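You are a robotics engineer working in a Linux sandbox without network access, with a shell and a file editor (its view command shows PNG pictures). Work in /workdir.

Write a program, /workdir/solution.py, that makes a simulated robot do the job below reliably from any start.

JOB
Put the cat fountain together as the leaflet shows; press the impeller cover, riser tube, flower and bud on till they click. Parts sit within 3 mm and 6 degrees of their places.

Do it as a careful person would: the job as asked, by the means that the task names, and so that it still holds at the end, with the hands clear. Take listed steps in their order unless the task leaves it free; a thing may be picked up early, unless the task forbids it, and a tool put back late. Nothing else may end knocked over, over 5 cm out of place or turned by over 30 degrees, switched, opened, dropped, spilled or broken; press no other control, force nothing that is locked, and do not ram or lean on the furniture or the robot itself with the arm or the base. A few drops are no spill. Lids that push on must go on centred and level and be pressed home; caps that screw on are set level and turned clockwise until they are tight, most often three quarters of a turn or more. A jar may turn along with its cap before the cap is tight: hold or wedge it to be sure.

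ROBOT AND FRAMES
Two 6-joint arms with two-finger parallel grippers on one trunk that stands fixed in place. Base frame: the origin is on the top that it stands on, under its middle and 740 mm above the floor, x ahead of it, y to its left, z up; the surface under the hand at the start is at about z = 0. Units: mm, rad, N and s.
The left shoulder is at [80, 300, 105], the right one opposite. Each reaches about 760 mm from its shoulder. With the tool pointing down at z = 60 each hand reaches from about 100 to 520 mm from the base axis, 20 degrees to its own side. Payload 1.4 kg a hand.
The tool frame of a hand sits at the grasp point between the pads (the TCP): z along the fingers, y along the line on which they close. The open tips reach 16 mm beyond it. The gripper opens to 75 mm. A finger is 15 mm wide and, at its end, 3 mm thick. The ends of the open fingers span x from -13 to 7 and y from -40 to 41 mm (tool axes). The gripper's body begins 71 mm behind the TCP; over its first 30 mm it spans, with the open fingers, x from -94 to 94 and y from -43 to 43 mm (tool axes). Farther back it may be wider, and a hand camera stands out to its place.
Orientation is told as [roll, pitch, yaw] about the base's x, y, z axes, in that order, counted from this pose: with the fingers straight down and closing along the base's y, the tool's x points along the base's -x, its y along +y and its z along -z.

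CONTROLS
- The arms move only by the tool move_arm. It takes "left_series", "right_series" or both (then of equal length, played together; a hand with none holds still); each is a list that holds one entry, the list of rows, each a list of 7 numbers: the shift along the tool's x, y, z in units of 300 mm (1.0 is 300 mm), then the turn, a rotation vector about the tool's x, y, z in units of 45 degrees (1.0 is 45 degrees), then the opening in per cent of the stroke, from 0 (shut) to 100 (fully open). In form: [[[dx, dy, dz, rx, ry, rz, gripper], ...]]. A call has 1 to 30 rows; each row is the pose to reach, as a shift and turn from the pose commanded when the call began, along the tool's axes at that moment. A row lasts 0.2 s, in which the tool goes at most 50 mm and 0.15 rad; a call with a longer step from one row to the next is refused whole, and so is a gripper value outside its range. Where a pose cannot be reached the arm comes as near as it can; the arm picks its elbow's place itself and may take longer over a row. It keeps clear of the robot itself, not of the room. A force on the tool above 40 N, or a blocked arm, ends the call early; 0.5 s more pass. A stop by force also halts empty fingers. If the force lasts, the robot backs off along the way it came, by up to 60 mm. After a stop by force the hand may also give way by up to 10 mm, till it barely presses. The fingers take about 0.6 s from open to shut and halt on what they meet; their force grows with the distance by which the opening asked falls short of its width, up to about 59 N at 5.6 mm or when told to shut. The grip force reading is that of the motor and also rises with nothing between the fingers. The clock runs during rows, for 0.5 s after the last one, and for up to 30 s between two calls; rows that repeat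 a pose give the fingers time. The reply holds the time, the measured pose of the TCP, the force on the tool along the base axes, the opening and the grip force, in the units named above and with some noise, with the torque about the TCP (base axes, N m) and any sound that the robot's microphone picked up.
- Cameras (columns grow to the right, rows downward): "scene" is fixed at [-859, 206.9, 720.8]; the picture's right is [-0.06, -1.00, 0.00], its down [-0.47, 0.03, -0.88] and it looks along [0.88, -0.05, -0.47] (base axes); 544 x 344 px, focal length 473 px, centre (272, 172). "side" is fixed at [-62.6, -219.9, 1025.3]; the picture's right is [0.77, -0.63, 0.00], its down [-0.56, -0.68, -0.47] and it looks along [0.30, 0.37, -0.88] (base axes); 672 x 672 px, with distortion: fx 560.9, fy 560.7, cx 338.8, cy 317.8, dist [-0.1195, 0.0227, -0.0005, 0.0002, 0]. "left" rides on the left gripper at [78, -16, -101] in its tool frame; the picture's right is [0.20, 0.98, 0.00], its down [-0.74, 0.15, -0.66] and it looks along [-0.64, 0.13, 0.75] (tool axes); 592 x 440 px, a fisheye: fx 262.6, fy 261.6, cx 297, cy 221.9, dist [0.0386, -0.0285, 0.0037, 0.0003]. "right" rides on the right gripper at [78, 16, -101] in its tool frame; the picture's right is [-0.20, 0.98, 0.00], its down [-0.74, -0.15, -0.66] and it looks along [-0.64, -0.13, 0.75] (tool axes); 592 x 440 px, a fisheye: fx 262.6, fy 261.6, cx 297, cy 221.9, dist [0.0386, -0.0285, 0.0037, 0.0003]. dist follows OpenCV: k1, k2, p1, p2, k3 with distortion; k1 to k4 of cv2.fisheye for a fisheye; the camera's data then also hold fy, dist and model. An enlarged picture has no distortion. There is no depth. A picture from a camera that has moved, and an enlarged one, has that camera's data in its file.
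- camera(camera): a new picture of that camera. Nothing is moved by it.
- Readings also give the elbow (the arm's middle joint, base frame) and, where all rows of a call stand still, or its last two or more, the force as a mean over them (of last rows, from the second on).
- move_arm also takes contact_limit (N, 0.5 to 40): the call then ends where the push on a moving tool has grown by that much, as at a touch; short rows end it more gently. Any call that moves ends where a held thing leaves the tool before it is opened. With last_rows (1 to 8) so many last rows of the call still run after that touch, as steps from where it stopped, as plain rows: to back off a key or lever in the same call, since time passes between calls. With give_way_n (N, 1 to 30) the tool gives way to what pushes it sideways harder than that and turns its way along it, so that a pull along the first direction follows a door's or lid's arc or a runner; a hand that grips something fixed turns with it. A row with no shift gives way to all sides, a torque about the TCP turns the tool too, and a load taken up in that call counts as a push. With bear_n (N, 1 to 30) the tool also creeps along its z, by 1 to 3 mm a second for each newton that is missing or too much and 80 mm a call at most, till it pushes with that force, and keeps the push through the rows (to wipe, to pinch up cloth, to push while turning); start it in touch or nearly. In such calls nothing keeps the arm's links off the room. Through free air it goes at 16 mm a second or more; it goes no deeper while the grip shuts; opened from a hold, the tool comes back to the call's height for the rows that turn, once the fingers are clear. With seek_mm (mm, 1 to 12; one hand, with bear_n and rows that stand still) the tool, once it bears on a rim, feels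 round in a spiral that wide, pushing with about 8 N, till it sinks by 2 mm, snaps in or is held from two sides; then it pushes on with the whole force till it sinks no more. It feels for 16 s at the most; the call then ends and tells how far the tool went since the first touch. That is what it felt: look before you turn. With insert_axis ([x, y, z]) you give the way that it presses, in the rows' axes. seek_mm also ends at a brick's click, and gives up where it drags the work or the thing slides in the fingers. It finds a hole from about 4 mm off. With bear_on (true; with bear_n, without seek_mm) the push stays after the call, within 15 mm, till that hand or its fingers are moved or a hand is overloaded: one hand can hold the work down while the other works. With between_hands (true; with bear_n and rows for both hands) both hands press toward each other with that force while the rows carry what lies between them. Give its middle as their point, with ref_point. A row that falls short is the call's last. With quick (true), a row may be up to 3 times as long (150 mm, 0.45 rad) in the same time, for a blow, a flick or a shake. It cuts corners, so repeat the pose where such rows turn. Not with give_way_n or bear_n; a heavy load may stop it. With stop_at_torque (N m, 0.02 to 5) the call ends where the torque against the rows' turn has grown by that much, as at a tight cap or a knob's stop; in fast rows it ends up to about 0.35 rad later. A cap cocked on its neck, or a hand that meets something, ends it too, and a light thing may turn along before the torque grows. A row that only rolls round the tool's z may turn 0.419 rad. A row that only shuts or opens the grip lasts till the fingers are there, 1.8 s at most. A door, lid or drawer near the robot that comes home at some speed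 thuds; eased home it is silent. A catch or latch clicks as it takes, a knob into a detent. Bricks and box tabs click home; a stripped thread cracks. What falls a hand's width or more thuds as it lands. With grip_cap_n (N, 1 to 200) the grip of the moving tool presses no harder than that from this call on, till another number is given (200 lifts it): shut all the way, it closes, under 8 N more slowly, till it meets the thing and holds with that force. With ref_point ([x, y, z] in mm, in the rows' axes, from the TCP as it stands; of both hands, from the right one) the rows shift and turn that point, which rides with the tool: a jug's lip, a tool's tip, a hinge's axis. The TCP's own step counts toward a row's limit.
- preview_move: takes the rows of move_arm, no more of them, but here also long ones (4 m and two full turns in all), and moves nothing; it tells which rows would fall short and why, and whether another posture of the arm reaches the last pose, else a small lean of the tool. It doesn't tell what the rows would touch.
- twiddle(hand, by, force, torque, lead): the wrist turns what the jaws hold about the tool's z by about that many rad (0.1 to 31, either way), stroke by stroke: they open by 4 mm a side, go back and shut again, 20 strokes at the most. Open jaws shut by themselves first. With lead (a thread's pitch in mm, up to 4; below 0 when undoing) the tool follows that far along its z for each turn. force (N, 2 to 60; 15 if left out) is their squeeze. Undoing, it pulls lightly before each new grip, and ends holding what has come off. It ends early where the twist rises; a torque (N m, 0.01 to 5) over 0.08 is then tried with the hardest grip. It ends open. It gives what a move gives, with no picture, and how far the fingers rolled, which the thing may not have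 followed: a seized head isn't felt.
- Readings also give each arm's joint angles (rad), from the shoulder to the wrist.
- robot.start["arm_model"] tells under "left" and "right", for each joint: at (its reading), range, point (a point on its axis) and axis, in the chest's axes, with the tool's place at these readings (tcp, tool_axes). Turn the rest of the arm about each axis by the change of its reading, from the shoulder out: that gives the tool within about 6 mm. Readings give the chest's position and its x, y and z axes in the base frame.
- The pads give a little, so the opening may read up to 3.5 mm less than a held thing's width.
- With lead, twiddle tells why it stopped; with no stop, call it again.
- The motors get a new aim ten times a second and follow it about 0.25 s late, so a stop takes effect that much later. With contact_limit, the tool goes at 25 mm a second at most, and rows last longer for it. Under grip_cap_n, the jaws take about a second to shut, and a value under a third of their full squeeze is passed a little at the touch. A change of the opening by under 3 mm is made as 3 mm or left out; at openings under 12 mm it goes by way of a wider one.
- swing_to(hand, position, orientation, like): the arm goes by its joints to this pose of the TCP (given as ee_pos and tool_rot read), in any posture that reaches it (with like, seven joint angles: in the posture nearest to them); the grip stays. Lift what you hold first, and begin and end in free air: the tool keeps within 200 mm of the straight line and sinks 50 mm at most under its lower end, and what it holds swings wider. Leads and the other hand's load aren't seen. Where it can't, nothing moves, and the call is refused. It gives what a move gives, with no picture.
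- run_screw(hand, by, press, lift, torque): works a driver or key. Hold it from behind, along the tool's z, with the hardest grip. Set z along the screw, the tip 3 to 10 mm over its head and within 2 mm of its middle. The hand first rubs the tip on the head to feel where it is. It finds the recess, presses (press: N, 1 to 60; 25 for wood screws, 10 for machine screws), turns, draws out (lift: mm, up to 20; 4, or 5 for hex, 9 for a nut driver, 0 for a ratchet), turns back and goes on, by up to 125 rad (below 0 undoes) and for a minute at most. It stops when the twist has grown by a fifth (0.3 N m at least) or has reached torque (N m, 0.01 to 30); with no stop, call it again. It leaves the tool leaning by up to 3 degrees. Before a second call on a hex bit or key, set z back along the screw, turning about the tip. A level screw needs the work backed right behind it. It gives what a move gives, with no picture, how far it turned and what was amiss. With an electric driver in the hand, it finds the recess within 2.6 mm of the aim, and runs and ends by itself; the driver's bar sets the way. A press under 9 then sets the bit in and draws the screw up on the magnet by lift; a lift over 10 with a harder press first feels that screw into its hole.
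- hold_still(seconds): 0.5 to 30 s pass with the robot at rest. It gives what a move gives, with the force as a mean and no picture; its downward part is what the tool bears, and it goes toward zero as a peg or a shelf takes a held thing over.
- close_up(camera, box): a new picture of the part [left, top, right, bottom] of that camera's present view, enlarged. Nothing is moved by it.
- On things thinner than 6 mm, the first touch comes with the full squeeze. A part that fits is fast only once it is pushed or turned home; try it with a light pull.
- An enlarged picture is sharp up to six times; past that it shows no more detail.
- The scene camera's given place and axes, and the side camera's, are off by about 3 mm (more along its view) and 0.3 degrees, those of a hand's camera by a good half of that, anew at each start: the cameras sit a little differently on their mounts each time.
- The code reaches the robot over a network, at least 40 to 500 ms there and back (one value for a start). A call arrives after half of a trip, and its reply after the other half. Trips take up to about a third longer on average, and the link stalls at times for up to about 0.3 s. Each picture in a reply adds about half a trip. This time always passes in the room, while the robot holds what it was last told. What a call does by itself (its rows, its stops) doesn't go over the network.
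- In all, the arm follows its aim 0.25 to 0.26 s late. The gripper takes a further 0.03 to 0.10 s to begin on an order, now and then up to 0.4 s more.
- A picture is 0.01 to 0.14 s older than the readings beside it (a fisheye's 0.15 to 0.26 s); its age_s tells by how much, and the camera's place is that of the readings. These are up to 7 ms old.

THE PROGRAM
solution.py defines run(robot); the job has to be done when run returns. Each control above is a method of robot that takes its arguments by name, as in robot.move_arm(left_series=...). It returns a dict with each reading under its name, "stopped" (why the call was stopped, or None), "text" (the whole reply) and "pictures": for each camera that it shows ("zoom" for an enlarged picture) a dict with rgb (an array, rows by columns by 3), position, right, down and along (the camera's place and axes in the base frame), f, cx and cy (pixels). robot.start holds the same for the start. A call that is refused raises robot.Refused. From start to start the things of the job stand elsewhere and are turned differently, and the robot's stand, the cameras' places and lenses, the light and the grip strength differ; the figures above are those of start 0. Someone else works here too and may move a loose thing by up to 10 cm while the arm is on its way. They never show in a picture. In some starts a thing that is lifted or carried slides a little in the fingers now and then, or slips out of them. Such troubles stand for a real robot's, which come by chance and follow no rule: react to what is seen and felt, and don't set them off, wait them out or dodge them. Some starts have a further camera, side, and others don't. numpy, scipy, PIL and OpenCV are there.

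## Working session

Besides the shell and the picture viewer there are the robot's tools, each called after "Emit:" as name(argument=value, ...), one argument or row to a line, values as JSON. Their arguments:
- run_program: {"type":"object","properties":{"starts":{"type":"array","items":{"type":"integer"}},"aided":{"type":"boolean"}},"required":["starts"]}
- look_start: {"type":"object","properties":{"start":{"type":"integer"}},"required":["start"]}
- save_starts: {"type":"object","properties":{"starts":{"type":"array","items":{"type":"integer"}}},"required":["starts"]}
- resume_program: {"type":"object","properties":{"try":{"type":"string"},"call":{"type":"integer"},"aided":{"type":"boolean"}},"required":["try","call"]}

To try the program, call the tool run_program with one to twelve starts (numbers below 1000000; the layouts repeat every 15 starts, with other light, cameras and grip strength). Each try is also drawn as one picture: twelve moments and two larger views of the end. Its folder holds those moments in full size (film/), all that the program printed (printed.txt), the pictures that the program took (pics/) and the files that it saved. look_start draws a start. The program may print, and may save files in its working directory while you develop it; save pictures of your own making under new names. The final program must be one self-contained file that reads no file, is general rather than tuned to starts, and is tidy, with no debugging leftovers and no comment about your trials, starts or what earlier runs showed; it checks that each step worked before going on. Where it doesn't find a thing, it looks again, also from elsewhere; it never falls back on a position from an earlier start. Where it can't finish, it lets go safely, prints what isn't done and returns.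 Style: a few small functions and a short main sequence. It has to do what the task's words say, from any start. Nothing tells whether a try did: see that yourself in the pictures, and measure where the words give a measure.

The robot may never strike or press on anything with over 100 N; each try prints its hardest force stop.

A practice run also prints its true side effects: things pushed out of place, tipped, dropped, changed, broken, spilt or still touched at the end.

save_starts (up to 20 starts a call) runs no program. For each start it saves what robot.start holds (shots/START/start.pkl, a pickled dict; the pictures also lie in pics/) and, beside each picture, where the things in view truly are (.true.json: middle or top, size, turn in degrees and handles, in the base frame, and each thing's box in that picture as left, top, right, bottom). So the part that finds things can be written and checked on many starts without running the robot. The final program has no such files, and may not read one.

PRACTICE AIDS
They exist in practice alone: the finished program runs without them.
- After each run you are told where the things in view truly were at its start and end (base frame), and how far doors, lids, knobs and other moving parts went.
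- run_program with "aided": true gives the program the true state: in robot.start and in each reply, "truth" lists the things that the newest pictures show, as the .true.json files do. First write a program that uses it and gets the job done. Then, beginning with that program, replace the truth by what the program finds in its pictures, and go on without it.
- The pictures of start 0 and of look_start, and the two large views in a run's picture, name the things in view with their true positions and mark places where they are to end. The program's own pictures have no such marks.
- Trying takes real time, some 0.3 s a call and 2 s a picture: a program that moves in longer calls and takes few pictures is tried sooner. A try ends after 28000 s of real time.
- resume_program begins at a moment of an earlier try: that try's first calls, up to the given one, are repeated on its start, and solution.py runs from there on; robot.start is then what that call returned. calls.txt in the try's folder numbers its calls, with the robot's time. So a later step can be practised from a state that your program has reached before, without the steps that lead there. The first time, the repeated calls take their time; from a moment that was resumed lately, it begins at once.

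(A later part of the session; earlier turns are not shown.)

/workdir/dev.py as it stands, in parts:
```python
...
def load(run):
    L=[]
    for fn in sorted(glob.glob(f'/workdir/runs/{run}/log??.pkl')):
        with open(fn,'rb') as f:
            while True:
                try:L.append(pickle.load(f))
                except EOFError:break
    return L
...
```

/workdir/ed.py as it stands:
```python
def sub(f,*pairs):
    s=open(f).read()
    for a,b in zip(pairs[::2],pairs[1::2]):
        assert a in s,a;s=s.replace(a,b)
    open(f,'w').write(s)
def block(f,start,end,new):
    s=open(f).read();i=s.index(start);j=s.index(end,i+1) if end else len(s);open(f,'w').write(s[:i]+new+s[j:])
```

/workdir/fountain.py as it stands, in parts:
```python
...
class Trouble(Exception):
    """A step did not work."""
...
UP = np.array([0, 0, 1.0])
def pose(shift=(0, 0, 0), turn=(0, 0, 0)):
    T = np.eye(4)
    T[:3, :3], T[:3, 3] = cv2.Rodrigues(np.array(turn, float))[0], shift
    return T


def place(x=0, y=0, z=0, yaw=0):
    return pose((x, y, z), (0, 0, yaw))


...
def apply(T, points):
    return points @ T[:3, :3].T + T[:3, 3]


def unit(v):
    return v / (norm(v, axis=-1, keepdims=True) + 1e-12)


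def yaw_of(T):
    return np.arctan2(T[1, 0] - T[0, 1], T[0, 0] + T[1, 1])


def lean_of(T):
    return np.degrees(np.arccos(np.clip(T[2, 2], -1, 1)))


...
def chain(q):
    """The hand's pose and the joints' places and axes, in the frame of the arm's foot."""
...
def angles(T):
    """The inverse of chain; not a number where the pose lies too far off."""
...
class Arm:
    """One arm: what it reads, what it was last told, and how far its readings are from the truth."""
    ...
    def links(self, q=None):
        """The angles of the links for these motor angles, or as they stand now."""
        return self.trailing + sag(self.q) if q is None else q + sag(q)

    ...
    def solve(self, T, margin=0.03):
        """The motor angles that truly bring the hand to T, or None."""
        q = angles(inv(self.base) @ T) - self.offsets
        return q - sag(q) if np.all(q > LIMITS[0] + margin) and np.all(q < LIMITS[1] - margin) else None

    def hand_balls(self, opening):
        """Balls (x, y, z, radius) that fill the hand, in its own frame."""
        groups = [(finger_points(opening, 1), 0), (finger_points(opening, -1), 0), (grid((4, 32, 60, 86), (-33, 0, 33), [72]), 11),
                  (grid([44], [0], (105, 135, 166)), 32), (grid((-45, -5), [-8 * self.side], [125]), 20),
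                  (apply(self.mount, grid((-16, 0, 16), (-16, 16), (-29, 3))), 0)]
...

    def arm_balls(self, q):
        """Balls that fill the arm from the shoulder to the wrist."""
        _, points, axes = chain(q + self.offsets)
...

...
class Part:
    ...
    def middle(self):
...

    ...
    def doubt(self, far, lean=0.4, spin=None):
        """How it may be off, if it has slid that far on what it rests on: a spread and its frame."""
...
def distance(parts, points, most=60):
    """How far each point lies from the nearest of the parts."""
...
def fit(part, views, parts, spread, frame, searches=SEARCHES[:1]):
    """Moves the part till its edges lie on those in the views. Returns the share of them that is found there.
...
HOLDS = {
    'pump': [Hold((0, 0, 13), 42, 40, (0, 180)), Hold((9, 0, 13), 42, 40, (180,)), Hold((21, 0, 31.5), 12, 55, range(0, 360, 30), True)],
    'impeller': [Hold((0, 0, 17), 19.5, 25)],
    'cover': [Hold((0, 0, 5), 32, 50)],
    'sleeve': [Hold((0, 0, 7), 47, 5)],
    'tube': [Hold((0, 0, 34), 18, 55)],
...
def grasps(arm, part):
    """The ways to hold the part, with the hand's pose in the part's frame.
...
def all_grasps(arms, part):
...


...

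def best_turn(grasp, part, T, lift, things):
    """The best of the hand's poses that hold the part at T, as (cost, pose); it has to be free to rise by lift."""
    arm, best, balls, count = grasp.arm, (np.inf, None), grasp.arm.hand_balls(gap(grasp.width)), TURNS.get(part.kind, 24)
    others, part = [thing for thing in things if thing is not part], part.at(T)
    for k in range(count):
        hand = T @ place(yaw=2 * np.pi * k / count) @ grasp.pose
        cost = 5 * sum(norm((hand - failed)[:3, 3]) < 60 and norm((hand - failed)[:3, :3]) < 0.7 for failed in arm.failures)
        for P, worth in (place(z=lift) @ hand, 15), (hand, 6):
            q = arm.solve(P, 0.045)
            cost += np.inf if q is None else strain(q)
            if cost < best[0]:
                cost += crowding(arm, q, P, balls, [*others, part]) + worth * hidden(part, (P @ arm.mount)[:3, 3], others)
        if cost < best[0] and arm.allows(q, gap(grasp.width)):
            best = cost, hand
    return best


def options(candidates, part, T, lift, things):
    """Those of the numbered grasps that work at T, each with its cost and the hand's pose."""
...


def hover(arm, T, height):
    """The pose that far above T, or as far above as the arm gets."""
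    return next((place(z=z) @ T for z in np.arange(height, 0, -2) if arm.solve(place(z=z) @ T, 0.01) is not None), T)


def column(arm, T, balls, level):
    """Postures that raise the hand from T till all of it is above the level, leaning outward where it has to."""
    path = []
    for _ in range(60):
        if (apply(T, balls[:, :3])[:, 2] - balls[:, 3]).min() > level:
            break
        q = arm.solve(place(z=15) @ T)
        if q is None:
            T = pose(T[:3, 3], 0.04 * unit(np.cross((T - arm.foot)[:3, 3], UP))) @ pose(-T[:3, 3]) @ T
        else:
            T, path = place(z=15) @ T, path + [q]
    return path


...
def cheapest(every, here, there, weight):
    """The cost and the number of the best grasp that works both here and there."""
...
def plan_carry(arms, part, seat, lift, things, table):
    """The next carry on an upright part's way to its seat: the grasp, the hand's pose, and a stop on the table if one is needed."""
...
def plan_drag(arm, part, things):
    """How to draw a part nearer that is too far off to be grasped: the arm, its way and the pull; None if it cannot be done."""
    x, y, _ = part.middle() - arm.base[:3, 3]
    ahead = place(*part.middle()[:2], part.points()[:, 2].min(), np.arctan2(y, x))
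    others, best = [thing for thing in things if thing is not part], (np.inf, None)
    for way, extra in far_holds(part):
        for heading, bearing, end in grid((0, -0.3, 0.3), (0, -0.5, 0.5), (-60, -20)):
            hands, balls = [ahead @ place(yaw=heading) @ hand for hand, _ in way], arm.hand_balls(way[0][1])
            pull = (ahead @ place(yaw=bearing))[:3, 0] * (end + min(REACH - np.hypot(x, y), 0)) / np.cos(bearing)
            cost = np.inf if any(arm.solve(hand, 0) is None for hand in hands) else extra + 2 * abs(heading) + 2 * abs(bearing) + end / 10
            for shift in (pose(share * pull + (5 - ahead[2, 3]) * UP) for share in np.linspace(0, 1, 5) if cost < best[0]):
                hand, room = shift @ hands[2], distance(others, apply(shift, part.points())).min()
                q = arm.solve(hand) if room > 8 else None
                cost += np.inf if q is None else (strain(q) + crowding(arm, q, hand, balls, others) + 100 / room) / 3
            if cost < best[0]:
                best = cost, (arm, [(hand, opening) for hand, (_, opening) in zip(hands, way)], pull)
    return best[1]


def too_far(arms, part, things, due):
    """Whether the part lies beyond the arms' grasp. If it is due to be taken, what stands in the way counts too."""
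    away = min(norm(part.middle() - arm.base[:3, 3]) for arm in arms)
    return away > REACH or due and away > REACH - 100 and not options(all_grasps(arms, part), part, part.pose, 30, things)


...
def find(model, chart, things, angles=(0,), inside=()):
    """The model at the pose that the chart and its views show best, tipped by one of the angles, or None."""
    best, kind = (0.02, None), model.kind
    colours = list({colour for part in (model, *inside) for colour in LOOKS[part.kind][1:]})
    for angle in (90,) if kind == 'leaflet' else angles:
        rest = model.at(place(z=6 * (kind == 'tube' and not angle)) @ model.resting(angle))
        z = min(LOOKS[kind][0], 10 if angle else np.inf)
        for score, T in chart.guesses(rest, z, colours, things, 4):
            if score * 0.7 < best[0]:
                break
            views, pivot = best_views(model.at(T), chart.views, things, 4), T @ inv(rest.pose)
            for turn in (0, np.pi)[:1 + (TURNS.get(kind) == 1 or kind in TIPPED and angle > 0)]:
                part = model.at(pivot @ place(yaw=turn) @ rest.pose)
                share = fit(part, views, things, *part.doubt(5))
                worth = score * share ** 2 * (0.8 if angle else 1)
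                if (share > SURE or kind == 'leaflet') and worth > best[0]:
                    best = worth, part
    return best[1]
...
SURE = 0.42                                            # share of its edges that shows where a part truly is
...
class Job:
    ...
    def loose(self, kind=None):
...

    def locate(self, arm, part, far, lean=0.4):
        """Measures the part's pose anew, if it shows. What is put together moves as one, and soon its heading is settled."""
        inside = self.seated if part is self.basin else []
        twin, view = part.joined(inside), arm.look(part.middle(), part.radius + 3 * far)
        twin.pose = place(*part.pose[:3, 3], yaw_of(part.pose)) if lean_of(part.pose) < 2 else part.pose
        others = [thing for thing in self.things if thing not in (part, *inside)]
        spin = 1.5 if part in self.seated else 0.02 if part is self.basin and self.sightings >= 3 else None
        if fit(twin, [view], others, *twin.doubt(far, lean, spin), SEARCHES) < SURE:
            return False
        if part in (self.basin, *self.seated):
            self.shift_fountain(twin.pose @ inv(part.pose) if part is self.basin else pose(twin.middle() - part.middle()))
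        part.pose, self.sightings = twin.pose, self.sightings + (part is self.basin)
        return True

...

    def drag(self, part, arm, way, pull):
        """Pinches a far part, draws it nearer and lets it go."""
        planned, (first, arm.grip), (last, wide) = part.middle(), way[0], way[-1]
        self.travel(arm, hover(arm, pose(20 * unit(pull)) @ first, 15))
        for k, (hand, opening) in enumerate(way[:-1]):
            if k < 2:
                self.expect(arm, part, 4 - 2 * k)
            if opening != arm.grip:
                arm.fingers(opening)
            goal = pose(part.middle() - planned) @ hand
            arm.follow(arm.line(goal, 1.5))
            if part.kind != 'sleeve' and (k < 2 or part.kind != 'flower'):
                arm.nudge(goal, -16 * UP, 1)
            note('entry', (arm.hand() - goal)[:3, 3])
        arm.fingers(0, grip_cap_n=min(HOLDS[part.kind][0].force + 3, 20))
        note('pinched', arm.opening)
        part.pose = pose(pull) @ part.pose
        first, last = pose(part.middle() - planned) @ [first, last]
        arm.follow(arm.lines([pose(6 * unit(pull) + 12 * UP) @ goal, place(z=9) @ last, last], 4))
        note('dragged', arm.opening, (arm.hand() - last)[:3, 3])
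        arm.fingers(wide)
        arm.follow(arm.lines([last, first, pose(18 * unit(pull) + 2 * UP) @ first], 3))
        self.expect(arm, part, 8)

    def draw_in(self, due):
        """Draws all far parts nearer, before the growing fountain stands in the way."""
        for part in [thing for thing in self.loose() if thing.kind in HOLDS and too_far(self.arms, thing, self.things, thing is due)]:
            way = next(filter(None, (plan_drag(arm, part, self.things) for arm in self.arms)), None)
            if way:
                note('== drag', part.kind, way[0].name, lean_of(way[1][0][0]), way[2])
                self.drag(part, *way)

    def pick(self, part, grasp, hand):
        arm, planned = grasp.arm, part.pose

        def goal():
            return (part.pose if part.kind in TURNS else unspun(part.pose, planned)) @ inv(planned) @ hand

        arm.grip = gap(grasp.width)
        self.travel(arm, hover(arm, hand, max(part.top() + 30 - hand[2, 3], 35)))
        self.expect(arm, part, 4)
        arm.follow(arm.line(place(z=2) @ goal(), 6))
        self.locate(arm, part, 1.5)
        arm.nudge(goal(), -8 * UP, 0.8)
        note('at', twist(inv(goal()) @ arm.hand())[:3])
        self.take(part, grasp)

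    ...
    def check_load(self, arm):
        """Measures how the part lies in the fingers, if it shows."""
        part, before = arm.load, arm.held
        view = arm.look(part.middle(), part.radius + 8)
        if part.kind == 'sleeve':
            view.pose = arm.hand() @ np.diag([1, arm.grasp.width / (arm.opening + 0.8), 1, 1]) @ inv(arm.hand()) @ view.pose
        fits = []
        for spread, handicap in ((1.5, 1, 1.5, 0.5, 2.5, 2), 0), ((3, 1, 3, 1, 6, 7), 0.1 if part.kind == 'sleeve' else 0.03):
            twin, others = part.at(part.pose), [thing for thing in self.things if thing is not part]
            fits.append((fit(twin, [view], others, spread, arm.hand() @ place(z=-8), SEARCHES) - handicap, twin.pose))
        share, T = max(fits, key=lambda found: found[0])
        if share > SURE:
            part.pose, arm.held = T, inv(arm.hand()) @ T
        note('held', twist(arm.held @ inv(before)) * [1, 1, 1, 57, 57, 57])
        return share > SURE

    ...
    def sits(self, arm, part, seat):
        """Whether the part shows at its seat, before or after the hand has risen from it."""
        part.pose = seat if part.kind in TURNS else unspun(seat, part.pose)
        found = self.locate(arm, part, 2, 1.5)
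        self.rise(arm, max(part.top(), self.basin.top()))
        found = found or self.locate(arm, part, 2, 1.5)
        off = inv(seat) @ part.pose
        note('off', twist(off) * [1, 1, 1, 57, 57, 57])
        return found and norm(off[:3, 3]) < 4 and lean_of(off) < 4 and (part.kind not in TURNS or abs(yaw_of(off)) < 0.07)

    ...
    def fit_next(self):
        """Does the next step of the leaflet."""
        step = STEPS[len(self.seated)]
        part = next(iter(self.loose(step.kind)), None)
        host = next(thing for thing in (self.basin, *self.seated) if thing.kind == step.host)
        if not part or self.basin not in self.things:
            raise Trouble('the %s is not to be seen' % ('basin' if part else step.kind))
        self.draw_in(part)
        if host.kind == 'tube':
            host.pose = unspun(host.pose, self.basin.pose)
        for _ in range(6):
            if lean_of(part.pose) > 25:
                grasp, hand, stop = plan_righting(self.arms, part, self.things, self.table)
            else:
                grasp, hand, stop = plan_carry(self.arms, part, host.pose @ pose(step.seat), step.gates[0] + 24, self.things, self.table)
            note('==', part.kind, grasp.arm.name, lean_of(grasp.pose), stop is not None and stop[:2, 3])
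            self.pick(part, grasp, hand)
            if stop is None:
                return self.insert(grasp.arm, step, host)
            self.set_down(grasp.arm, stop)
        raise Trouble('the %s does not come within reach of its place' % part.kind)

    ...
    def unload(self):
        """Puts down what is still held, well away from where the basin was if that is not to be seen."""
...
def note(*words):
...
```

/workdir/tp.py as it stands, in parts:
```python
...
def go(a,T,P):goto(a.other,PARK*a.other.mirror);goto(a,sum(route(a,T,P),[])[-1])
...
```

```bash
cd /workdir && cat > nb.py <<'EOF'
import dev,re,harness as H,pickle,sys,glob
from fountain import *
np.set_printoptions(precision=2,suppress=True,linewidth=200)
H.S['r']=None
for run,ck in(('041_start84',806),('041_start99',811),('038_start69',747)):
  job,n0,_,st=H.U(open(f'runs/{run}/ck{ck}.pkl','rb')).load();a=job.arms[1]
  p=job.loose('bud')[0]
  print(run,np.degrees(a.offsets),a.base[:3,3],p.middle(),[(t.kind,t.middle()[:2].round()) for t in job.loose() if norm(t.middle()-p.middle())<350])
  for g in list(grasps(a,p))[-2:]:
    for k in range(24):
        hand=p.pose@place(yaw=2*np.pi*k/24)@g.pose;o=[]
        for P in hand,place(z=30)@hand:
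            q=angles(inv(a.base)@P)-a.offsets
            ok=a.solve(P,.045) is not None
            B=a.hand_balls(41);Hd=np.c_[apply(P,B[:,:3]),B[:,3]];L=a.arm_balls(q)[3:]
            A=np.vstack([Hd,L])
            d,t=min([((distance([t],A[:,:3])-A[:,3]).min(),t.kind) for t in job.things]+[((A[:,2]-A[:,3]).min(),'table'),((cdist(Hd[:,:3],L[:3,:3]).min(1)-45-Hd[:,3]).min(),'upper')])
            o.append((ok,q,round(d),t,round(norm(apply(chain(q)[0],np.array([4,0,29]))[:2]))))
        if o[0][0]:print(round(lean_of(g.pose)),k,*o[0],'|',*o[1])
EOF
OMP_NUM_THREADS=1 python nb.py
```

```text
041_start84 [-0.19  0.61 -0.25 -0.58  1.06 -1.64] [  59.86 -303.67   -0.52] [ 133.12 -344.88    9.62] [('stand', array([ 270., -118.])), ('bud', array([ 133., -345.]))]
30 0 True [-0.2   0.11  0.83 -0.41 -0.12  0.2 ] -11 foot 103 | True [-0.2   0.03  0.77 -0.27 -0.12  0.2 ] -10 upper 104
30 1 True [-0.04  0.08  0.87 -0.42 -0.17  0.3 ] -11 foot 101 | True [-0.04 -0.    0.81 -0.28 -0.17  0.3 ] -10 upper 102
30 2 True [ 0.12  0.03  0.92 -0.44 -0.22  0.39] -11 foot 98 | True [ 0.12 -0.05  0.85 -0.29 -0.22  0.39] -4 upper 98
30 3 True [ 0.28 -0.03  0.98 -0.45 -0.26  0.48] -10 foot 94 | True [ 0.28 -0.12  0.91 -0.3  -0.26  0.48] -1 foot 94
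30 4 True [ 0.45 -0.11  1.04 -0.46 -0.29  0.56] -11 foot 89 | True [ 0.45 -0.2   0.97 -0.3  -0.3   0.57] -11 foot 90
30 5 True [ 0.64 -0.21  1.11 -0.46 -0.33  0.64] -21 foot 84 | True [ 0.63 -0.3   1.03 -0.29 -0.33  0.64] -21 foot 84
30 6 True [ 0.84 -0.33  1.18 -0.44 -0.35  0.7 ] -30 foot 79 | True [ 0.83 -0.42  1.1  -0.26 -0.35  0.71] -30 foot 79
30 7 True [ 1.07 -0.46  1.25 -0.38 -0.36  0.73] -44 foot 74 | True [ 1.07 -0.55  1.15 -0.2  -0.36  0.73] -44 foot 75
30 8 True [ 1.38 -0.6   1.3  -0.29 -0.34  0.69] -58 foot 70 | True [ 1.37 -0.68  1.2  -0.11 -0.34  0.7 ] -58 foot 71
30 9 True [ 1.83 -0.72  1.34 -0.17 -0.26  0.5 ] -67 foot 67 | False [ 1.82 -0.79  1.24  0.01 -0.26  0.52] -66 foot 68
30 12 True [-2.44 -0.64  1.31 -0.27  0.3  -0.61] -56 foot 64 | True [-2.43 -0.72  1.21 -0.09  0.3  -0.61] -56 foot 65
30 13 True [-2.11 -0.5   1.26 -0.37  0.32 -0.67] -41 foot 67 | True [-2.11 -0.59  1.16 -0.19  0.32 -0.68] -41 foot 68
30 14 True [-1.87 -0.37  1.19 -0.43  0.31 -0.65] -28 foot 72 | True [-1.86 -0.46  1.11 -0.25  0.31 -0.66] -28 foot 72
30 15 True [-1.66 -0.24  1.12 -0.46  0.29 -0.6 ] -19 foot 77 | True [-1.66 -0.34  1.04 -0.29  0.29 -0.6 ] -19 foot 77
30 16 True [-1.48 -0.14  1.05 -0.46  0.26 -0.53] -11 foot 82 | True [-1.47 -0.23  0.98 -0.3   0.26 -0.53] -8 foot 83
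30 17 True [-1.3  -0.06  0.99 -0.46  0.22 -0.44] -6 foot 88 | True [-1.3  -0.14  0.92 -0.3   0.22 -0.45] 1 foot 88
30 18 True [-1.14  0.01  0.93 -0.44  0.18 -0.36] -2 foot 93 | True [-1.14 -0.07  0.86 -0.29  0.18 -0.36] 6 foot 93
30 19 True [-0.98  0.06  0.88 -0.42  0.13 -0.27] 3 table 97 | True [-0.98 -0.02  0.81 -0.28  0.13 -0.27] 9 foot 98
30 20 True [-0.82  0.1   0.84 -0.41  0.08 -0.17] 3 table 101 | True [-0.82  0.02  0.78 -0.27  0.08 -0.17] 12 upper 101
30 21 True [-0.66  0.13  0.82 -0.4   0.03 -0.08] -2 foot 103 | True [-0.66  0.05  0.75 -0.26  0.03 -0.08] -1 upper 104
30 22 True [-0.51  0.14  0.81 -0.4  -0.02  0.02] -5 foot 104 | True [-0.51  0.06  0.75 -0.26 -0.02  0.01] -10 upper 105
30 23 True [-0.35  0.13  0.81 -0.4  -0.07  0.11] -6 foot 105 | True [-0.35  0.05  0.75 -0.26 -0.07  0.11] -11 upper 105
38 0 True [-0.18  0.3   0.72 -0.34 -0.13  0.17] 2 table 117 | True [-0.18  0.21  0.67 -0.21 -0.13  0.17] -11 upper 118
38 1 True [-0.    0.27  0.76 -0.36 -0.18  0.24] 2 table 114 | True [-0.    0.18  0.71 -0.23 -0.18  0.24] -13 upper 114
38 2 True [ 0.17  0.22  0.82 -0.38 -0.23  0.32] 0 foot 108 | True [ 0.17  0.13  0.77 -0.25 -0.23  0.32] -12 upper 109
38 3 True [ 0.35  0.16  0.88 -0.41 -0.28  0.39] -6 foot 102 | True [ 0.35  0.07  0.83 -0.27 -0.28  0.39] -6 upper 102
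38 4 True [ 0.54  0.09  0.96 -0.44 -0.31  0.45] -7 foot 94 | True [ 0.54 -0.    0.9  -0.28 -0.31  0.45] -2 foot 95
38 5 True [ 0.75  0.01  1.04 -0.46 -0.34  0.5 ] -15 foot 86 | True [ 0.74 -0.09  0.98 -0.29 -0.34  0.5 ] -15 foot 86
38 6 True [ 0.98 -0.08  1.12 -0.46 -0.36  0.53] -30 foot 77 | True [ 0.97 -0.2   1.06 -0.28 -0.36  0.53] -30 foot 77
38 7 True [ 1.25 -0.19  1.2  -0.44 -0.35  0.53] -44 foot 68 | True [ 1.24 -0.31  1.13 -0.25 -0.36  0.53] -44 foot 68
38 8 True [ 1.58 -0.29  1.27 -0.39 -0.31  0.46] -54 foot 60 | True [ 1.57 -0.41  1.19 -0.18 -0.32  0.47] -56 foot 61
38 9 True [ 2.02 -0.37  1.32 -0.32 -0.21  0.31] -55 foot 54 | True [ 2.02 -0.5   1.24 -0.11 -0.21  0.31] -56 foot 55
38 13 True [-2.29 -0.22  1.22 -0.43  0.31 -0.46] -41 foot 60 | True [-2.29 -0.34  1.14 -0.23  0.32 -0.46] -41 foot 60
38 14 True [-2.01 -0.12  1.14 -0.45  0.32 -0.48] -27 foot 69 | True [-2.01 -0.23  1.07 -0.27  0.32 -0.48] -27 foot 69
38 15 True [-1.78 -0.02  1.06 -0.46  0.31 -0.45] -14 foot 78 | True [-1.78 -0.13  0.99 -0.29  0.31 -0.46] -12 foot 78
38 16 True [-1.57  0.06  0.97 -0.44  0.28 -0.41] -14 foot 87 | True [-1.57 -0.03  0.92 -0.29  0.28 -0.41] 0 foot 87
38 17 True [-1.38  0.14  0.9  -0.42  0.24 -0.35] -9 foot 96 | True [-1.37  0.05  0.84 -0.27  0.24 -0.35] 9 foot 96
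38 18 True [-1.2   0.2   0.83 -0.39  0.19 -0.28] -2 foot 103 | True [-1.19  0.11  0.78 -0.25  0.19 -0.28] 12 basin 104
38 19 True [-1.02  0.25  0.77 -0.36  0.14 -0.21] 2 table 110 | True [-1.02  0.16  0.72 -0.23  0.14 -0.21] 12 basin 110
38 20 True [-0.85  0.29  0.73 -0.34  0.09 -0.14] 2 table 115 | True [-0.85  0.2   0.68 -0.21  0.09 -0.14] 8 upper 115
38 21 True [-0.68  0.31  0.7  -0.33  0.04 -0.06] 2 table 118 | True [-0.68  0.23  0.65 -0.2   0.04 -0.06] -2 upper 118
38 22 True [-0.51  0.32  0.69 -0.32 -0.02  0.02] 2 table 119 | True [-0.51  0.24  0.64 -0.2  -0.02  0.02] -9 upper 120
38 23 True [-0.34  0.31  0.7  -0.33 -0.08  0.09] 2 table 119 | True [-0.34  0.23  0.65 -0.2  -0.08  0.09] -11 upper 120
041_start99 [ 0.    0.49  0.18 -0.94  0.98 -1.89] [  59.87 -304.78    1.61] [ 133.35 -345.34    9.52] [('stand', array([ 270., -118.])), ('bud', array([ 133., -345.]))]
30 0 True [-0.2   0.12  0.83 -0.41 -0.12  0.2 ] -9 foot 105 | True [-0.2   0.04  0.77 -0.27 -0.12  0.2 ] -8 upper 105
30 1 True [-0.04  0.09  0.87 -0.43 -0.17  0.3 ] -10 foot 102 | True [-0.04  0.    0.8  -0.28 -0.17  0.3 ] -8 upper 103
30 2 True [ 0.12  0.04  0.91 -0.44 -0.21  0.39] -10 foot 99 | True [ 0.12 -0.04  0.85 -0.29 -0.21  0.39] -2 upper 99
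30 3 True [ 0.28 -0.02  0.97 -0.46 -0.26  0.48] -8 foot 95 | True [ 0.28 -0.11  0.9  -0.3  -0.26  0.48] 0 foot 95
30 4 True [ 0.46 -0.1   1.04 -0.47 -0.29  0.56] -10 foot 90 | True [ 0.45 -0.19  0.96 -0.31 -0.29  0.56] -10 foot 90
30 5 True [ 0.64 -0.2   1.11 -0.47 -0.32  0.64] -20 foot 85 | True [ 0.64 -0.29  1.03 -0.3  -0.32  0.64] -20 foot 85
30 6 True [ 0.84 -0.31  1.18 -0.45 -0.35  0.7 ] -30 foot 79 | True [ 0.84 -0.41  1.09 -0.27 -0.35  0.7 ] -30 foot 80
30 7 True [ 1.07 -0.44  1.25 -0.39 -0.35  0.73] -44 foot 74 | True [ 1.07 -0.54  1.15 -0.21 -0.36  0.73] -44 foot 75
30 8 True [ 1.38 -0.58  1.3  -0.3  -0.34  0.69] -58 foot 70 | True [ 1.37 -0.67  1.2  -0.12 -0.34  0.7 ] -58 foot 70
30 9 True [ 1.83 -0.7   1.34 -0.18 -0.26  0.51] -67 foot 67 | False [ 1.82 -0.78  1.24 -0.   -0.26  0.52] -66 foot 67
30 12 True [-2.45 -0.63  1.31 -0.27  0.3  -0.59] -56 foot 64 | True [-2.45 -0.71  1.21 -0.09  0.3  -0.6 ] -56 foot 64
30 13 True [-2.12 -0.49  1.26 -0.37  0.32 -0.66] -41 foot 67 | True [-2.12 -0.58  1.16 -0.19  0.32 -0.66] -41 foot 67
30 14 True [-1.88 -0.36  1.19 -0.44  0.31 -0.65] -28 foot 72 | True [-1.87 -0.45  1.11 -0.26  0.31 -0.65] -28 foot 72
30 15 True [-1.67 -0.24  1.12 -0.46  0.29 -0.59] -18 foot 77 | True [-1.66 -0.33  1.04 -0.29  0.29 -0.6 ] -18 foot 77
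30 16 True [-1.48 -0.14  1.05 -0.47  0.26 -0.52] -11 foot 83 | True [-1.48 -0.23  0.98 -0.31  0.26 -0.53] -8 foot 83
30 17 True [-1.31 -0.05  0.99 -0.46  0.22 -0.44] -6 foot 89 | True [-1.3  -0.14  0.92 -0.31  0.22 -0.44] 2 foot 89
30 18 True [-1.14  0.01  0.93 -0.45  0.18 -0.35] -2 foot 94 | True [-1.14 -0.07  0.86 -0.3   0.18 -0.36] 7 foot 94
30 19 True [-0.98  0.07  0.88 -0.43  0.13 -0.26] 3 table 98 | True [-0.98 -0.01  0.81 -0.29  0.13 -0.26] 9 foot 98
30 20 True [-0.82  0.11  0.84 -0.42  0.08 -0.17] 3 table 102 | True [-0.82  0.03  0.78 -0.27  0.08 -0.17] 11 upper 102
30 21 True [-0.67  0.13  0.81 -0.41  0.03 -0.08] -1 foot 104 | True [-0.66  0.05  0.75 -0.27  0.03 -0.08] -1 upper 104
30 22 True [-0.51  0.14  0.8  -0.4  -0.02  0.02] -3 foot 106 | True [-0.51  0.06  0.75 -0.26 -0.02  0.02] -9 upper 106
30 23 True [-0.36  0.14  0.81 -0.4  -0.07  0.11] -4 foot 106 | True [-0.35  0.06  0.75 -0.26 -0.07  0.11] -10 upper 106
38 0 True [-0.18  0.3   0.72 -0.34 -0.13  0.17] 2 table 119 | True [-0.18  0.22  0.67 -0.21 -0.13  0.17] -9 upper 119
38 1 True [-0.    0.27  0.76 -0.36 -0.18  0.24] 2 table 115 | True [-0.    0.19  0.71 -0.23 -0.18  0.24] -11 upper 115
38 2 True [ 0.17  0.23  0.81 -0.39 -0.23  0.32] 2 table 110 | True [ 0.17  0.14  0.76 -0.25 -0.23  0.32] -10 upper 110
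38 3 True [ 0.35  0.17  0.88 -0.41 -0.27  0.39] -3 foot 103 | True [ 0.35  0.08  0.83 -0.27 -0.27  0.39] -4 upper 103
38 4 True [ 0.54  0.11  0.95 -0.44 -0.31  0.45] -6 foot 95 | True [ 0.54  0.01  0.9  -0.29 -0.31  0.45] -2 foot 96
38 5 True [ 0.75  0.02  1.04 -0.46 -0.34  0.5 ] -15 foot 87 | True [ 0.75 -0.08  0.98 -0.3  -0.34  0.5 ] -15 foot 87
38 6 True [ 0.98 -0.07  1.12 -0.46 -0.36  0.53] -29 foot 77 | True [ 0.97 -0.18  1.05 -0.29 -0.36  0.53] -29 foot 78
38 7 True [ 1.24 -0.17  1.2  -0.45 -0.35  0.53] -44 foot 68 | True [ 1.24 -0.29  1.13 -0.25 -0.35  0.53] -44 foot 69
38 8 True [ 1.58 -0.27  1.27 -0.4  -0.31  0.46] -54 foot 60 | True [ 1.57 -0.4   1.19 -0.19 -0.31  0.47] -57 foot 60
38 9 True [ 2.02 -0.35  1.32 -0.34 -0.21  0.31] -55 foot 53 | True [ 2.01 -0.48  1.23 -0.12 -0.21  0.32] -56 foot 54
38 13 True [-2.3  -0.21  1.21 -0.43  0.31 -0.45] -41 foot 60 | True [-2.3  -0.33  1.14 -0.24  0.32 -0.45] -41 foot 60
38 14 True [-2.02 -0.11  1.14 -0.46  0.32 -0.47] -26 foot 69 | True [-2.02 -0.22  1.07 -0.28  0.32 -0.47] -26 foot 69
38 15 True [-1.78 -0.01  1.05 -0.46  0.31 -0.45] -14 foot 78 | True [-1.78 -0.12  0.99 -0.29  0.31 -0.45] -12 foot 78
38 16 True [-1.57  0.07  0.97 -0.45  0.28 -0.4 ] -14 foot 88 | True [-1.57 -0.03  0.92 -0.29  0.28 -0.4 ] 1 foot 88
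38 17 True [-1.38  0.14  0.89 -0.42  0.24 -0.34] -9 foot 97 | True [-1.38  0.05  0.84 -0.28  0.24 -0.35] 10 foot 97
38 18 True [-1.2   0.21  0.83 -0.39  0.2  -0.28] -2 foot 104 | True [-1.2   0.12  0.78 -0.25  0.2  -0.28] 12 basin 104
38 19 True [-1.02  0.25  0.77 -0.37  0.15 -0.21] 2 table 111 | True [-1.02  0.17  0.72 -0.23  0.15 -0.21] 12 basin 111
38 20 True [-0.85  0.29  0.73 -0.35  0.09 -0.13] 2 table 116 | True [-0.85  0.21  0.68 -0.22  0.09 -0.13] 7 upper 116
38 21 True [-0.68  0.31  0.7  -0.33  0.04 -0.06] 2 table 119 | True [-0.68  0.23  0.65 -0.2   0.04 -0.06] -2 upper 119
38 22 True [-0.51  0.32  0.69 -0.33 -0.02  0.02] 2 table 121 | True [-0.51  0.24  0.64 -0.2  -0.02  0.02] -8 upper 121
38 23 True [-0.34  0.32  0.69 -0.33 -0.07  0.09] 2 table 120 | True [-0.34  0.24  0.65 -0.2  -0.07  0.09] -9 upper 121
038_start69 [-0.1   0.65  0.08 -0.94  1.03 -1.76] [  59.4  -304.55    1.81] [ 133.24 -345.8     8.91] [('stand', array([ 270., -118.])), ('bud', array([ 133., -346.]))]
30 0 True [-0.2   0.12  0.83 -0.42 -0.12  0.2 ] -9 foot 105 | True [-0.2   0.04  0.77 -0.28 -0.12  0.2 ] -6 upper 105
30 1 True [-0.04  0.09  0.87 -0.43 -0.17  0.3 ] -12 foot 103 | True [-0.04  0.01  0.81 -0.29 -0.17  0.3 ] -6 upper 103
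30 2 True [ 0.12  0.04  0.92 -0.45 -0.22  0.39] -12 foot 99 | True [ 0.12 -0.04  0.85 -0.3  -0.22  0.39] 1 upper 100
30 3 True [ 0.28 -0.02  0.97 -0.46 -0.26  0.48] -6 foot 95 | True [ 0.28 -0.11  0.91 -0.31 -0.26  0.48] 0 foot 95
30 4 True [ 0.45 -0.1   1.04 -0.47 -0.3   0.57] -10 foot 90 | True [ 0.45 -0.19  0.97 -0.31 -0.3   0.57] -10 foot 91
30 5 True [ 0.63 -0.2   1.11 -0.47 -0.33  0.64] -20 foot 85 | True [ 0.63 -0.29  1.03 -0.3  -0.33  0.64] -20 foot 85
30 6 True [ 0.83 -0.31  1.18 -0.45 -0.35  0.7 ] -30 foot 80 | True [ 0.83 -0.41  1.1  -0.27 -0.35  0.71] -30 foot 80
30 7 True [ 1.07 -0.45  1.25 -0.4  -0.36  0.73] -45 foot 75 | True [ 1.06 -0.54  1.16 -0.22 -0.36  0.74] -45 foot 75
30 8 True [ 1.37 -0.59  1.31 -0.31 -0.34  0.69] -58 foot 70 | True [ 1.36 -0.67  1.21 -0.12 -0.34  0.7 ] -58 foot 71
30 9 True [ 1.82 -0.71  1.35 -0.18 -0.26  0.51] -68 foot 67 | False [ 1.81 -0.78  1.24 -0.   -0.26  0.52] -67 foot 68
30 12 True [-2.44 -0.63  1.32 -0.28  0.3  -0.61] -55 foot 64 | True [-2.43 -0.71  1.21 -0.1   0.3  -0.61] -56 foot 65
30 13 True [-2.11 -0.49  1.26 -0.38  0.32 -0.67] -40 foot 68 | True [-2.11 -0.58  1.17 -0.2   0.32 -0.67] -40 foot 68
30 14 True [-1.87 -0.36  1.2  -0.44  0.31 -0.65] -27 foot 72 | True [-1.86 -0.45  1.11 -0.26  0.31 -0.66] -27 foot 72
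30 15 True [-1.66 -0.24  1.13 -0.47  0.29 -0.6 ] -18 foot 78 | True [-1.66 -0.33  1.05 -0.3   0.29 -0.6 ] -18 foot 78
30 16 True [-1.48 -0.13  1.05 -0.48  0.26 -0.53] -11 foot 83 | True [-1.47 -0.23  0.98 -0.31  0.26 -0.53] -7 foot 84
30 17 True [-1.3  -0.05  0.99 -0.47  0.22 -0.44] -7 foot 89 | True [-1.3  -0.14  0.92 -0.31  0.22 -0.45] 2 foot 89
30 18 True [-1.14  0.02  0.93 -0.45  0.18 -0.36] -2 foot 94 | True [-1.14 -0.07  0.86 -0.3   0.18 -0.36] 7 foot 94
30 19 True [-0.98  0.07  0.88 -0.43  0.13 -0.26] 2 table 99 | True [-0.98 -0.01  0.81 -0.29  0.13 -0.27] 10 foot 99
30 20 True [-0.82  0.11  0.84 -0.42  0.08 -0.17] 2 table 102 | True [-0.82  0.03  0.78 -0.28  0.08 -0.17] 11 upper 102
30 21 True [-0.66  0.13  0.81 -0.41  0.03 -0.08] -1 foot 105 | True [-0.66  0.05  0.75 -0.27  0.03 -0.08] 0 upper 105
30 22 True [-0.51  0.14  0.81 -0.4  -0.02  0.02] -3 foot 106 | True [-0.51  0.06  0.75 -0.27 -0.02  0.01] -7 upper 106
30 23 True [-0.36  0.14  0.81 -0.41 -0.07  0.11] -3 foot 106 | True [-0.35  0.06  0.75 -0.27 -0.07  0.11] -7 upper 106
38 0 True [-0.18  0.3   0.72 -0.34 -0.13  0.17] 1 table 119 | True [-0.18  0.22  0.67 -0.22 -0.13  0.17] -7 upper 119
38 1 True [-0.01  0.27  0.76 -0.36 -0.18  0.24] 1 table 115 | True [-0.01  0.19  0.71 -0.23 -0.18  0.24] -9 upper 115
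38 2 True [ 0.17  0.23  0.81 -0.39 -0.23  0.32] 1 table 110 | True [ 0.17  0.14  0.76 -0.25 -0.23  0.32] -7 upper 110
38 3 True [ 0.35  0.17  0.88 -0.42 -0.28  0.39] -2 foot 103 | True [ 0.35  0.08  0.83 -0.27 -0.28  0.39] -1 upper 103
38 4 True [ 0.54  0.11  0.96 -0.45 -0.32  0.45] -4 foot 95 | True [ 0.54  0.01  0.9  -0.29 -0.32  0.45] -2 foot 96
38 5 True [ 0.75  0.02  1.04 -0.47 -0.34  0.5 ] -15 foot 87 | True [ 0.74 -0.08  0.98 -0.3  -0.35  0.5 ] -15 foot 87
38 6 True [ 0.97 -0.07  1.12 -0.47 -0.36  0.53] -30 foot 78 | True [ 0.97 -0.18  1.06 -0.29 -0.36  0.54] -30 foot 78
38 7 True [ 1.24 -0.17  1.2  -0.45 -0.35  0.53] -45 foot 68 | True [ 1.24 -0.29  1.13 -0.26 -0.36  0.53] -45 foot 69
38 8 True [ 1.58 -0.27  1.27 -0.4  -0.31  0.47] -54 foot 60 | True [ 1.57 -0.4   1.2  -0.2  -0.32  0.47] -57 foot 61
38 9 True [ 2.02 -0.35  1.32 -0.34 -0.21  0.31] -54 foot 54 | True [ 2.01 -0.49  1.24 -0.12 -0.22  0.32] -55 foot 55
38 13 True [-2.29 -0.21  1.22 -0.44  0.32 -0.46] -40 foot 60 | True [-2.29 -0.33  1.14 -0.25  0.32 -0.46] -40 foot 61
38 14 True [-2.01 -0.11  1.14 -0.47  0.32 -0.47] -26 foot 69 | True [-2.01 -0.22  1.07 -0.29  0.33 -0.48] -26 foot 69
38 15 True [-1.78 -0.01  1.06 -0.47  0.31 -0.45] -13 foot 79 | True [-1.78 -0.12  1.   -0.3   0.31 -0.45] -11 foot 79
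38 16 True [-1.57  0.07  0.97 -0.45  0.28 -0.41] -13 foot 88 | True [-1.57 -0.03  0.92 -0.29  0.28 -0.41] 1 foot 88
38 17 True [-1.38  0.15  0.89 -0.42  0.24 -0.35] -9 foot 97 | True [-1.38  0.05  0.84 -0.28  0.24 -0.35] 10 foot 97
38 18 True [-1.2   0.21  0.83 -0.4   0.19 -0.28] -2 foot 105 | True [-1.19  0.12  0.78 -0.26  0.2  -0.28] 12 basin 105
38 19 True [-1.02  0.26  0.77 -0.37  0.15 -0.21] 1 table 111 | True [-1.02  0.17  0.72 -0.24  0.15 -0.21] 12 basin 111
38 20 True [-0.85  0.29  0.72 -0.35  0.09 -0.13] 1 table 116 | True [-0.85  0.21  0.68 -0.22  0.09 -0.14] 7 upper 116
38 21 True [-0.68  0.31  0.7  -0.33  0.04 -0.06] 1 table 119 | True [-0.68  0.23  0.65 -0.21  0.04 -0.06] -1 upper 119
38 22 True [-0.51  0.32  0.69 -0.33 -0.02  0.02] 1 table 121 | True [-0.51  0.24  0.64 -0.2  -0.02  0.02] -7 upper 121
38 23 True [-0.34  0.32  0.69 -0.33 -0.08  0.09] 1 table 121 | True [-0.34  0.24  0.65 -0.21 -0.07  0.09] -8 upper 121
```

```bash
cd /workdir && cp -r src src_041 && cat > e1.py <<'EOF'
from ed import *
sub('src/e_plan.py','''def best_turn(grasp''','''def raised(arm, T, height):
    """The pose that far above T. Close to the arm's foot it also lies farther out, clear of the upper arm."""
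    out = (T - arm.foot)[:3, 3] * [1, 1, 0]
    return pose(height * (UP + 0.7 * unit(out) * (norm(out) < 125))) @ T


def best_turn(grasp''',
'''(place(z=lift) @ hand, 15)''','''(raised(arm, hand, lift), 15)''',
'''    return next((place(z=z) @ T for z in np.arange(height, 0, -2) if arm.solve(place(z=z) @ T, 0.01) is not None), T)''',
'''    return next((P for P in (raised(arm, T, z) for z in np.arange(height, 0, -2)) if arm.solve(P, 0.01) is not None), T)''',
'''        q = arm.solve(place(z=15) @ T)''','''        q = arm.solve(raised(arm, T, 15))''',
'''T, path = place(z=15) @ T, path + [q]''','''T, path = raised(arm, T, 15), path + [q]''',
'''def too_far(arms, part, things, due):
    """Whether the part lies beyond the arms' grasp. If it is due to be taken, what stands in the way counts too."""
    away = min(norm(part.middle() - arm.base[:3, 3]) for arm in arms)
''','''def remoteness(arms, part):
    return min(norm(part.middle() - arm.base[:3, 3]) for arm in arms)


def too_far(arms, part, things, due):
    """Whether the part lies beyond the arms' grasp. If it is due to be taken, what stands in the way counts too."""
    away = remoteness(arms, part)
''')
block('src/g_act.py','    def draw_in(','    def pick(','''    def put_aside(self, part):
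        every = all_grasps(self.arms, part)
        ways = options(every, part, part.pose, 30, self.things)
        if not ways:
            raise Trouble('no hand reaches the %s' % part.kind)
        _, k = cheapest(every, ways, ways, 1)
        self.pick(part, every[k], ways[k][1])
        self.unload()

    def draw_in(self, due):
        """Draws all far parts nearer, before the growing fountain stands in the way. A part that hinders this is put aside."""
        parts = sorted((thing for thing in self.loose() if thing.kind in HOLDS), key=lambda thing: remoteness(self.arms, thing))
        for part in [part for part in parts if too_far(self.arms, part, self.things, part is due)]:
            beside = [other for other in parts if 0 < norm(other.middle() - part.middle()) < 230 + other.radius]
            for obstacle, arm in itertools.product([None, *beside], self.arms):
                if plan_drag(arm, part, [thing for thing in self.things if thing is not obstacle]):
                    note('== drag', part.kind, arm.name, obstacle and obstacle.kind)
                    if obstacle:
                        self.put_aside(obstacle)
                    self.drag(arm, part)
                    break

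''')
sub('src/g_act.py','''    def drag(self, part, arm, way, pull):
        """Pinches a far part, draws it nearer and lets it go."""
''','''    def drag(self, arm, part):
        """Pinches a far part, draws it nearer and lets it go."""
        way, pull = plan_drag(arm, part, self.things) or (None, None)
        if not way:
            raise Trouble('there is no way to draw the %s nearer' % part.kind)
        note('way', lean_of(way[0][0]), pull)
''',
'''        part = next(iter(self.loose(step.kind)), None)''','''        part = min(self.loose(step.kind), key=lambda thing: remoteness(self.arms, thing), default=None)''',
'''def locate(self, arm, part, far, lean=0.4):''','''def locate(self, arm, part, far, lean=0.4, sure=SURE):''',
'''SEARCHES) < SURE:
            return False''','''SEARCHES) < sure:
            return False''',
'''found = self.locate(arm, part, 2, 1.5)''','''found = self.locate(arm, part, 2, 1.5, 0.53)''',
'''found or self.locate(arm, part, 2, 1.5)''','''found or self.locate(arm, part, 2, 1.5, 0.53)''',
"0.1 if part.kind == 'sleeve' else 0.03","0.1 if part.kind == 'sleeve' else 0.06")
sub('src/e_plan.py','''the arm, its way and the pull; None''','''the hand's way and the pull; None''','''best = cost, (arm, [(hand''','''best = cost, ([(hand''')
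sub('src/f_find.py','things, 4):\n            if score','things, 6):\n            if score',
'''share = fit(part, views, things, *part.doubt(5))''','''share = fit(part, views, things, *part.doubt(5), [(1,) * 6, (2, 2, 1, 1, 1, 1)])''')
EOF
PYTHONPATH=. python e1.py && ./build.sh && cat tp.py && cat > nb.py <<'EOF'
import dev,re,harness as H,pickle,sys,glob,time
from fountain import *
np.set_printoptions(precision=2,suppress=True,linewidth=200)
H.S['r']=None
Arm.allows=lambda s,q,o:norm(apply(chain(q)[0],np.array([4,0,29]))[:2])>118
job,n0,_,st=H.U(open(f'runs/041_start84/ck806.pkl','rb')).load();a=job.arms[1]
p=job.loose('bud')[0]
g,h,stop=plan_carry(job.arms,p,job.seated[-1].pose@pose((0,0,22)),30,job.things,job.table);print(lean_of(h),a.solve(h),stop[:2,3])
B=a.hand_balls(41)
for q in [a.solve(hover(a,h,35))]+column(a,hover(a,h,35),B,190):
    P=a.hand(a.links(q));Hd=np.c_[apply(P,B[:,:3]),B[:,3]];L=a.arm_balls(q)[3:]
    print(P[:3,3].round(),round(lean_of(P)),round((cdist(Hd[:,:3],L[:3,:3]).min(1)-45-Hd[:,3]).min()),end=';')
for run,ck,kind in(('83',48,'sleeve'),('98',48,'sleeve'),('88',498,'filter')):
    job,_,_,st=H.U(open(f'runs/041_start{run}/ck{ck:03d}.pkl','rb')).load()
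    part=max(job.loose(kind),key=lambda t:remoteness(job.arms,t))
    beside = [other for other in job.loose() if other.kind in HOLDS and 0 < norm(other.middle() - part.middle()) < 230 + other.radius]
    for o,arm in itertools.product([None,*beside],job.arms):
        t=time.time();w=plan_drag(arm,part,[t for t in job.things if t is not o]);print(run,o and o.kind,arm.name,w and (lean_of(w[0][0][0]),w[1]),round(time.time()-t,1))
EOF
OMP_NUM_THREADS=1 python nb.py
```

```text
import sys,time,pickle,dev,lay
from fountain import *
class R:
    n=0
    def preview_move(s,**k):R.n+=1;return {'text':''}
def scene(s):
    r=R();r.start=pickle.load(open(f'shots/{s}/start.pkl','rb'));arms=[Arm(r,n) for n in('left','right')]
    for a,b in(arms,arms[::-1]):
        a.other=b;goto(a,PARK*a.mirror);B=a.hand_balls(75);a.parked=np.vstack([np.c_[apply(a.hand(),B[:,:3]),B[:,3]],a.arm_balls(a.q)])
    P=[Part(dev.NAMES[t['name']],dev.tpose(t)) for t in lay.layout(s)]+[Part('trunk',place(),TRUNK)]+[Part('foot',a.foot,FOOT) for a in arms]
    for p in P:
        if p.kind=='leaflet':p.pose=p.pose@place(yaw=np.pi/2)@p.resting(90)
    return arms,P,grid(np.arange(120,560,24),np.arange(-500,501,24),[0])
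def goto(a,q):a.q=a.aim=a.trailing=q
def go(a,T,P):goto(a.other,PARK*a.other.mirror);goto(a,sum(route(a,T,P),[])[-1])
if __name__=='__main__':
  for s in map(int,sys.argv[1:]):
    arms,P,table=scene(s);done=[];out=[];t0=time.time()
    for st in STEPS:
        for p in P:
            w=p.kind in HOLDS and p not in done and too_far(arms,p,P,p.kind==st.kind) and next(filter(None,(plan_drag(a,p,P) for a in arms)),None)
            if w:
                a,way,pull=w;H,op=way[0];a.grip=a.opening=op;go(a,hover(a,pose(20*unit(pull))@H,15),P);out.append('DRAG %s %d %d'%(p.kind,lean_of(H),norm(pull)));p.pose=pose(pull)@p.pose
        p=next((p for p in P if p.kind==st.kind and p not in done),None)
        if p is None: out.append(st.kind+' unseen');continue
        done.append(p);seat=next(h for h in P if h.kind==st.host).pose@pose(st.seat);o=st.kind[:2]+':'
        try:
            for _ in range(3):
                g,H,stop=plan_carry(arms,p,seat,st.gates[0]+24,P,table);a=g.arm;o+='%s%d'%(a.name[0].upper(),round(lean_of(g.pose)))
                a.grip=a.opening=gap(g.width);go(a,hover(a,H,35),P);a.load=p;a.held=inv(H)@p.pose;a.grip=a.opening=g.width
                T,l=(seat,st.gates[0]+10) if stop is None else (stop,30)
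                c,H=best_turn(g,p,T,l,P);go(a,place(z=l)@H,P)
                if stop is None and st.host=='tube':
                    E=place(z=st.gates[0])@H;L=lookout(a,E,next(h for h in P if h.kind=='tube'),P);o+='(%d %d %d)'%(norm((L-E)[:2,3]),round((L-E)[2,3]),lean_of(L@inv(E)))
                a.load=None;p.pose=T
                if stop is None:break
                o+='>'
        except Trouble as e: o+='!!'+str(e)
        for a in arms:a.load=None
        p.pose=seat;out.append(o)
    print(s,' '.join(out),'%.0fs'%(time.time()-t0),R.n,flush=True)
37.98226862503117 [-0.68  0.3   0.7  -0.32  0.04 -0.06] [ 144. -156.]
[ 165. -370.   56.] 38 9;[ 165. -370.   71.] 38 11;[ 165. -370.   86.] 34 11;[ 165. -370.  101.] 25 9;[ 165. -370.  116.] 18 9;[ 165. -370.  131.] 10 8;[ 165. -370.  146.] 7 10;[ 165. -370.  161.] 9 12;[ 165. -370.  176.] 15 14;[ 165. -370.  191.] 19 16;[ 165. -370.  206.] 25 19;[ 165. -370.  221.] 30 22;83 None left None 0.6
83 None right None 0.1
83 deck left None 0.6
83 deck right None 0.1
83 flower left (np.float64(56.0), array([-117.27,  -41.7 ,   -0.  ])) 0.5
83 flower right None 0.1
98 None left None 0.6
98 None right None 0.1
98 deck left None 0.6
98 deck right None 0.1
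98 flower left (np.float64(56.0), array([-117.56,  -41.46,   -0.  ])) 0.5
98 flower right None 0.1
88 None left None 3.1
88 None right None 2.9
88 filter left None 3.0
88 filter right None 2.8
```

```bash
cd /workdir && cat > nb2.py <<'EOF'
import dev,re,harness as H,pickle,nb3
from fountain import *
H.S['r']=None
job,_,_,st=H.U(open('runs/041_start88/ck498.pkl','rb')).load()
p=max(job.loose('filter'),key=lambda t:t.middle()[0]);print([(t.kind,t.middle()[:2].round(),round(yaw_of(t.pose),2)) for t in job.loose()])
job.things=[t for t in job.things if t.kind!='filter' or t is p]
for a in job.arms:
  print(np.degrees(a.offsets),a.base[:3,3])
  for g in grasps(a,p):
    o=[]
    for k in range(24):
        hand=p.pose@place(yaw=2*np.pi*k/24)@g.pose;q=a.solve(hand,.045)
        if q is not None:
            B=a.hand_balls(67);L=a.arm_balls(q);A=np.vstack([np.c_[apply(hand,B[:,:3]),B[:,3]],L])
            d,t=min(((distance([t],A[:,:3])-A[:,3]).min(),t.kind) for t in job.things if t.kind!='foot')
            o.append('%.2f %d %s z%d up%d'%(q[2],d,t,(A[:,2]-A[:,3]).min(),a.solve(place(z=30)@hand,.045) is not None))
    if o:print(a.name,round(lean_of(g.pose)),o)
nb3.why(job.arms[1],p,job.things)
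EOF
OMP_NUM_THREADS=1 python nb2.py
```

```text
[('basin', array([217., 212.]), np.float64(3.12)), ('dish', array([182.,  -1.]), np.float64(1.66)), ('stand', array([376.,  80.]), np.float64(-1.71)), ('filter', array([652.,  15.]), np.float64(-0.0)), ('flower', array([286., 700.]), np.float64(0.01)), ('bud', array([426., -93.]), np.float64(0.0)), ('leaflet', array([612., 353.]), np.float64(0.09)), ('filter', array([532.,  -3.]), np.float64(-0.0))]
[-0.3  0.2 -0.2 -0.5  1.6  0.1] [ 60.1 297.5  -2. ]
left 46 ['-1.10 -15 basin z6 up0', '-0.90 -11 basin z6 up1', '-0.94 -11 basin z6 up1']
left 49 ['-0.97 -12 basin z6 up1', '-0.85 -10 basin z6 up1', '-0.72 -7 basin z6 up1', '-0.75 -8 basin z6 up1']
left 51 ['-0.83 -9 basin z3 up1', '-1.16 -17 basin z3 up0', '-0.74 -8 basin z3 up1', '-0.63 -6 basin z3 up1', '-0.65 -6 basin z3 up1']
left 53 ['-0.73 -8 basin z-2 up1', '-0.97 -13 basin z-2 up1', '-0.65 -6 basin z-2 up1', '-0.55 -4 basin z-2 up1', '-0.57 -5 basin z-2 up1']
[ 0.1  0.  -0.3 -3.4 -0.4 -0.7] [  47.  -300.5    0.3]
right 51 ['-1.10 9 filter z1 up0', '-0.99 9 filter z1 up1']
right 53 ['-0.92 9 filter z-3 up1', '-0.85 9 filter z-4 up1', '-0.99 9 filter z-4 up1']
    180 crowd table 56 0.0
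    180 crowd table 60 0.0
    180 crowd table 63 0.0
    180 crowd table 66 0.0
    180 crowd table 72 0.0
    180 crowd table 80 0.0
```

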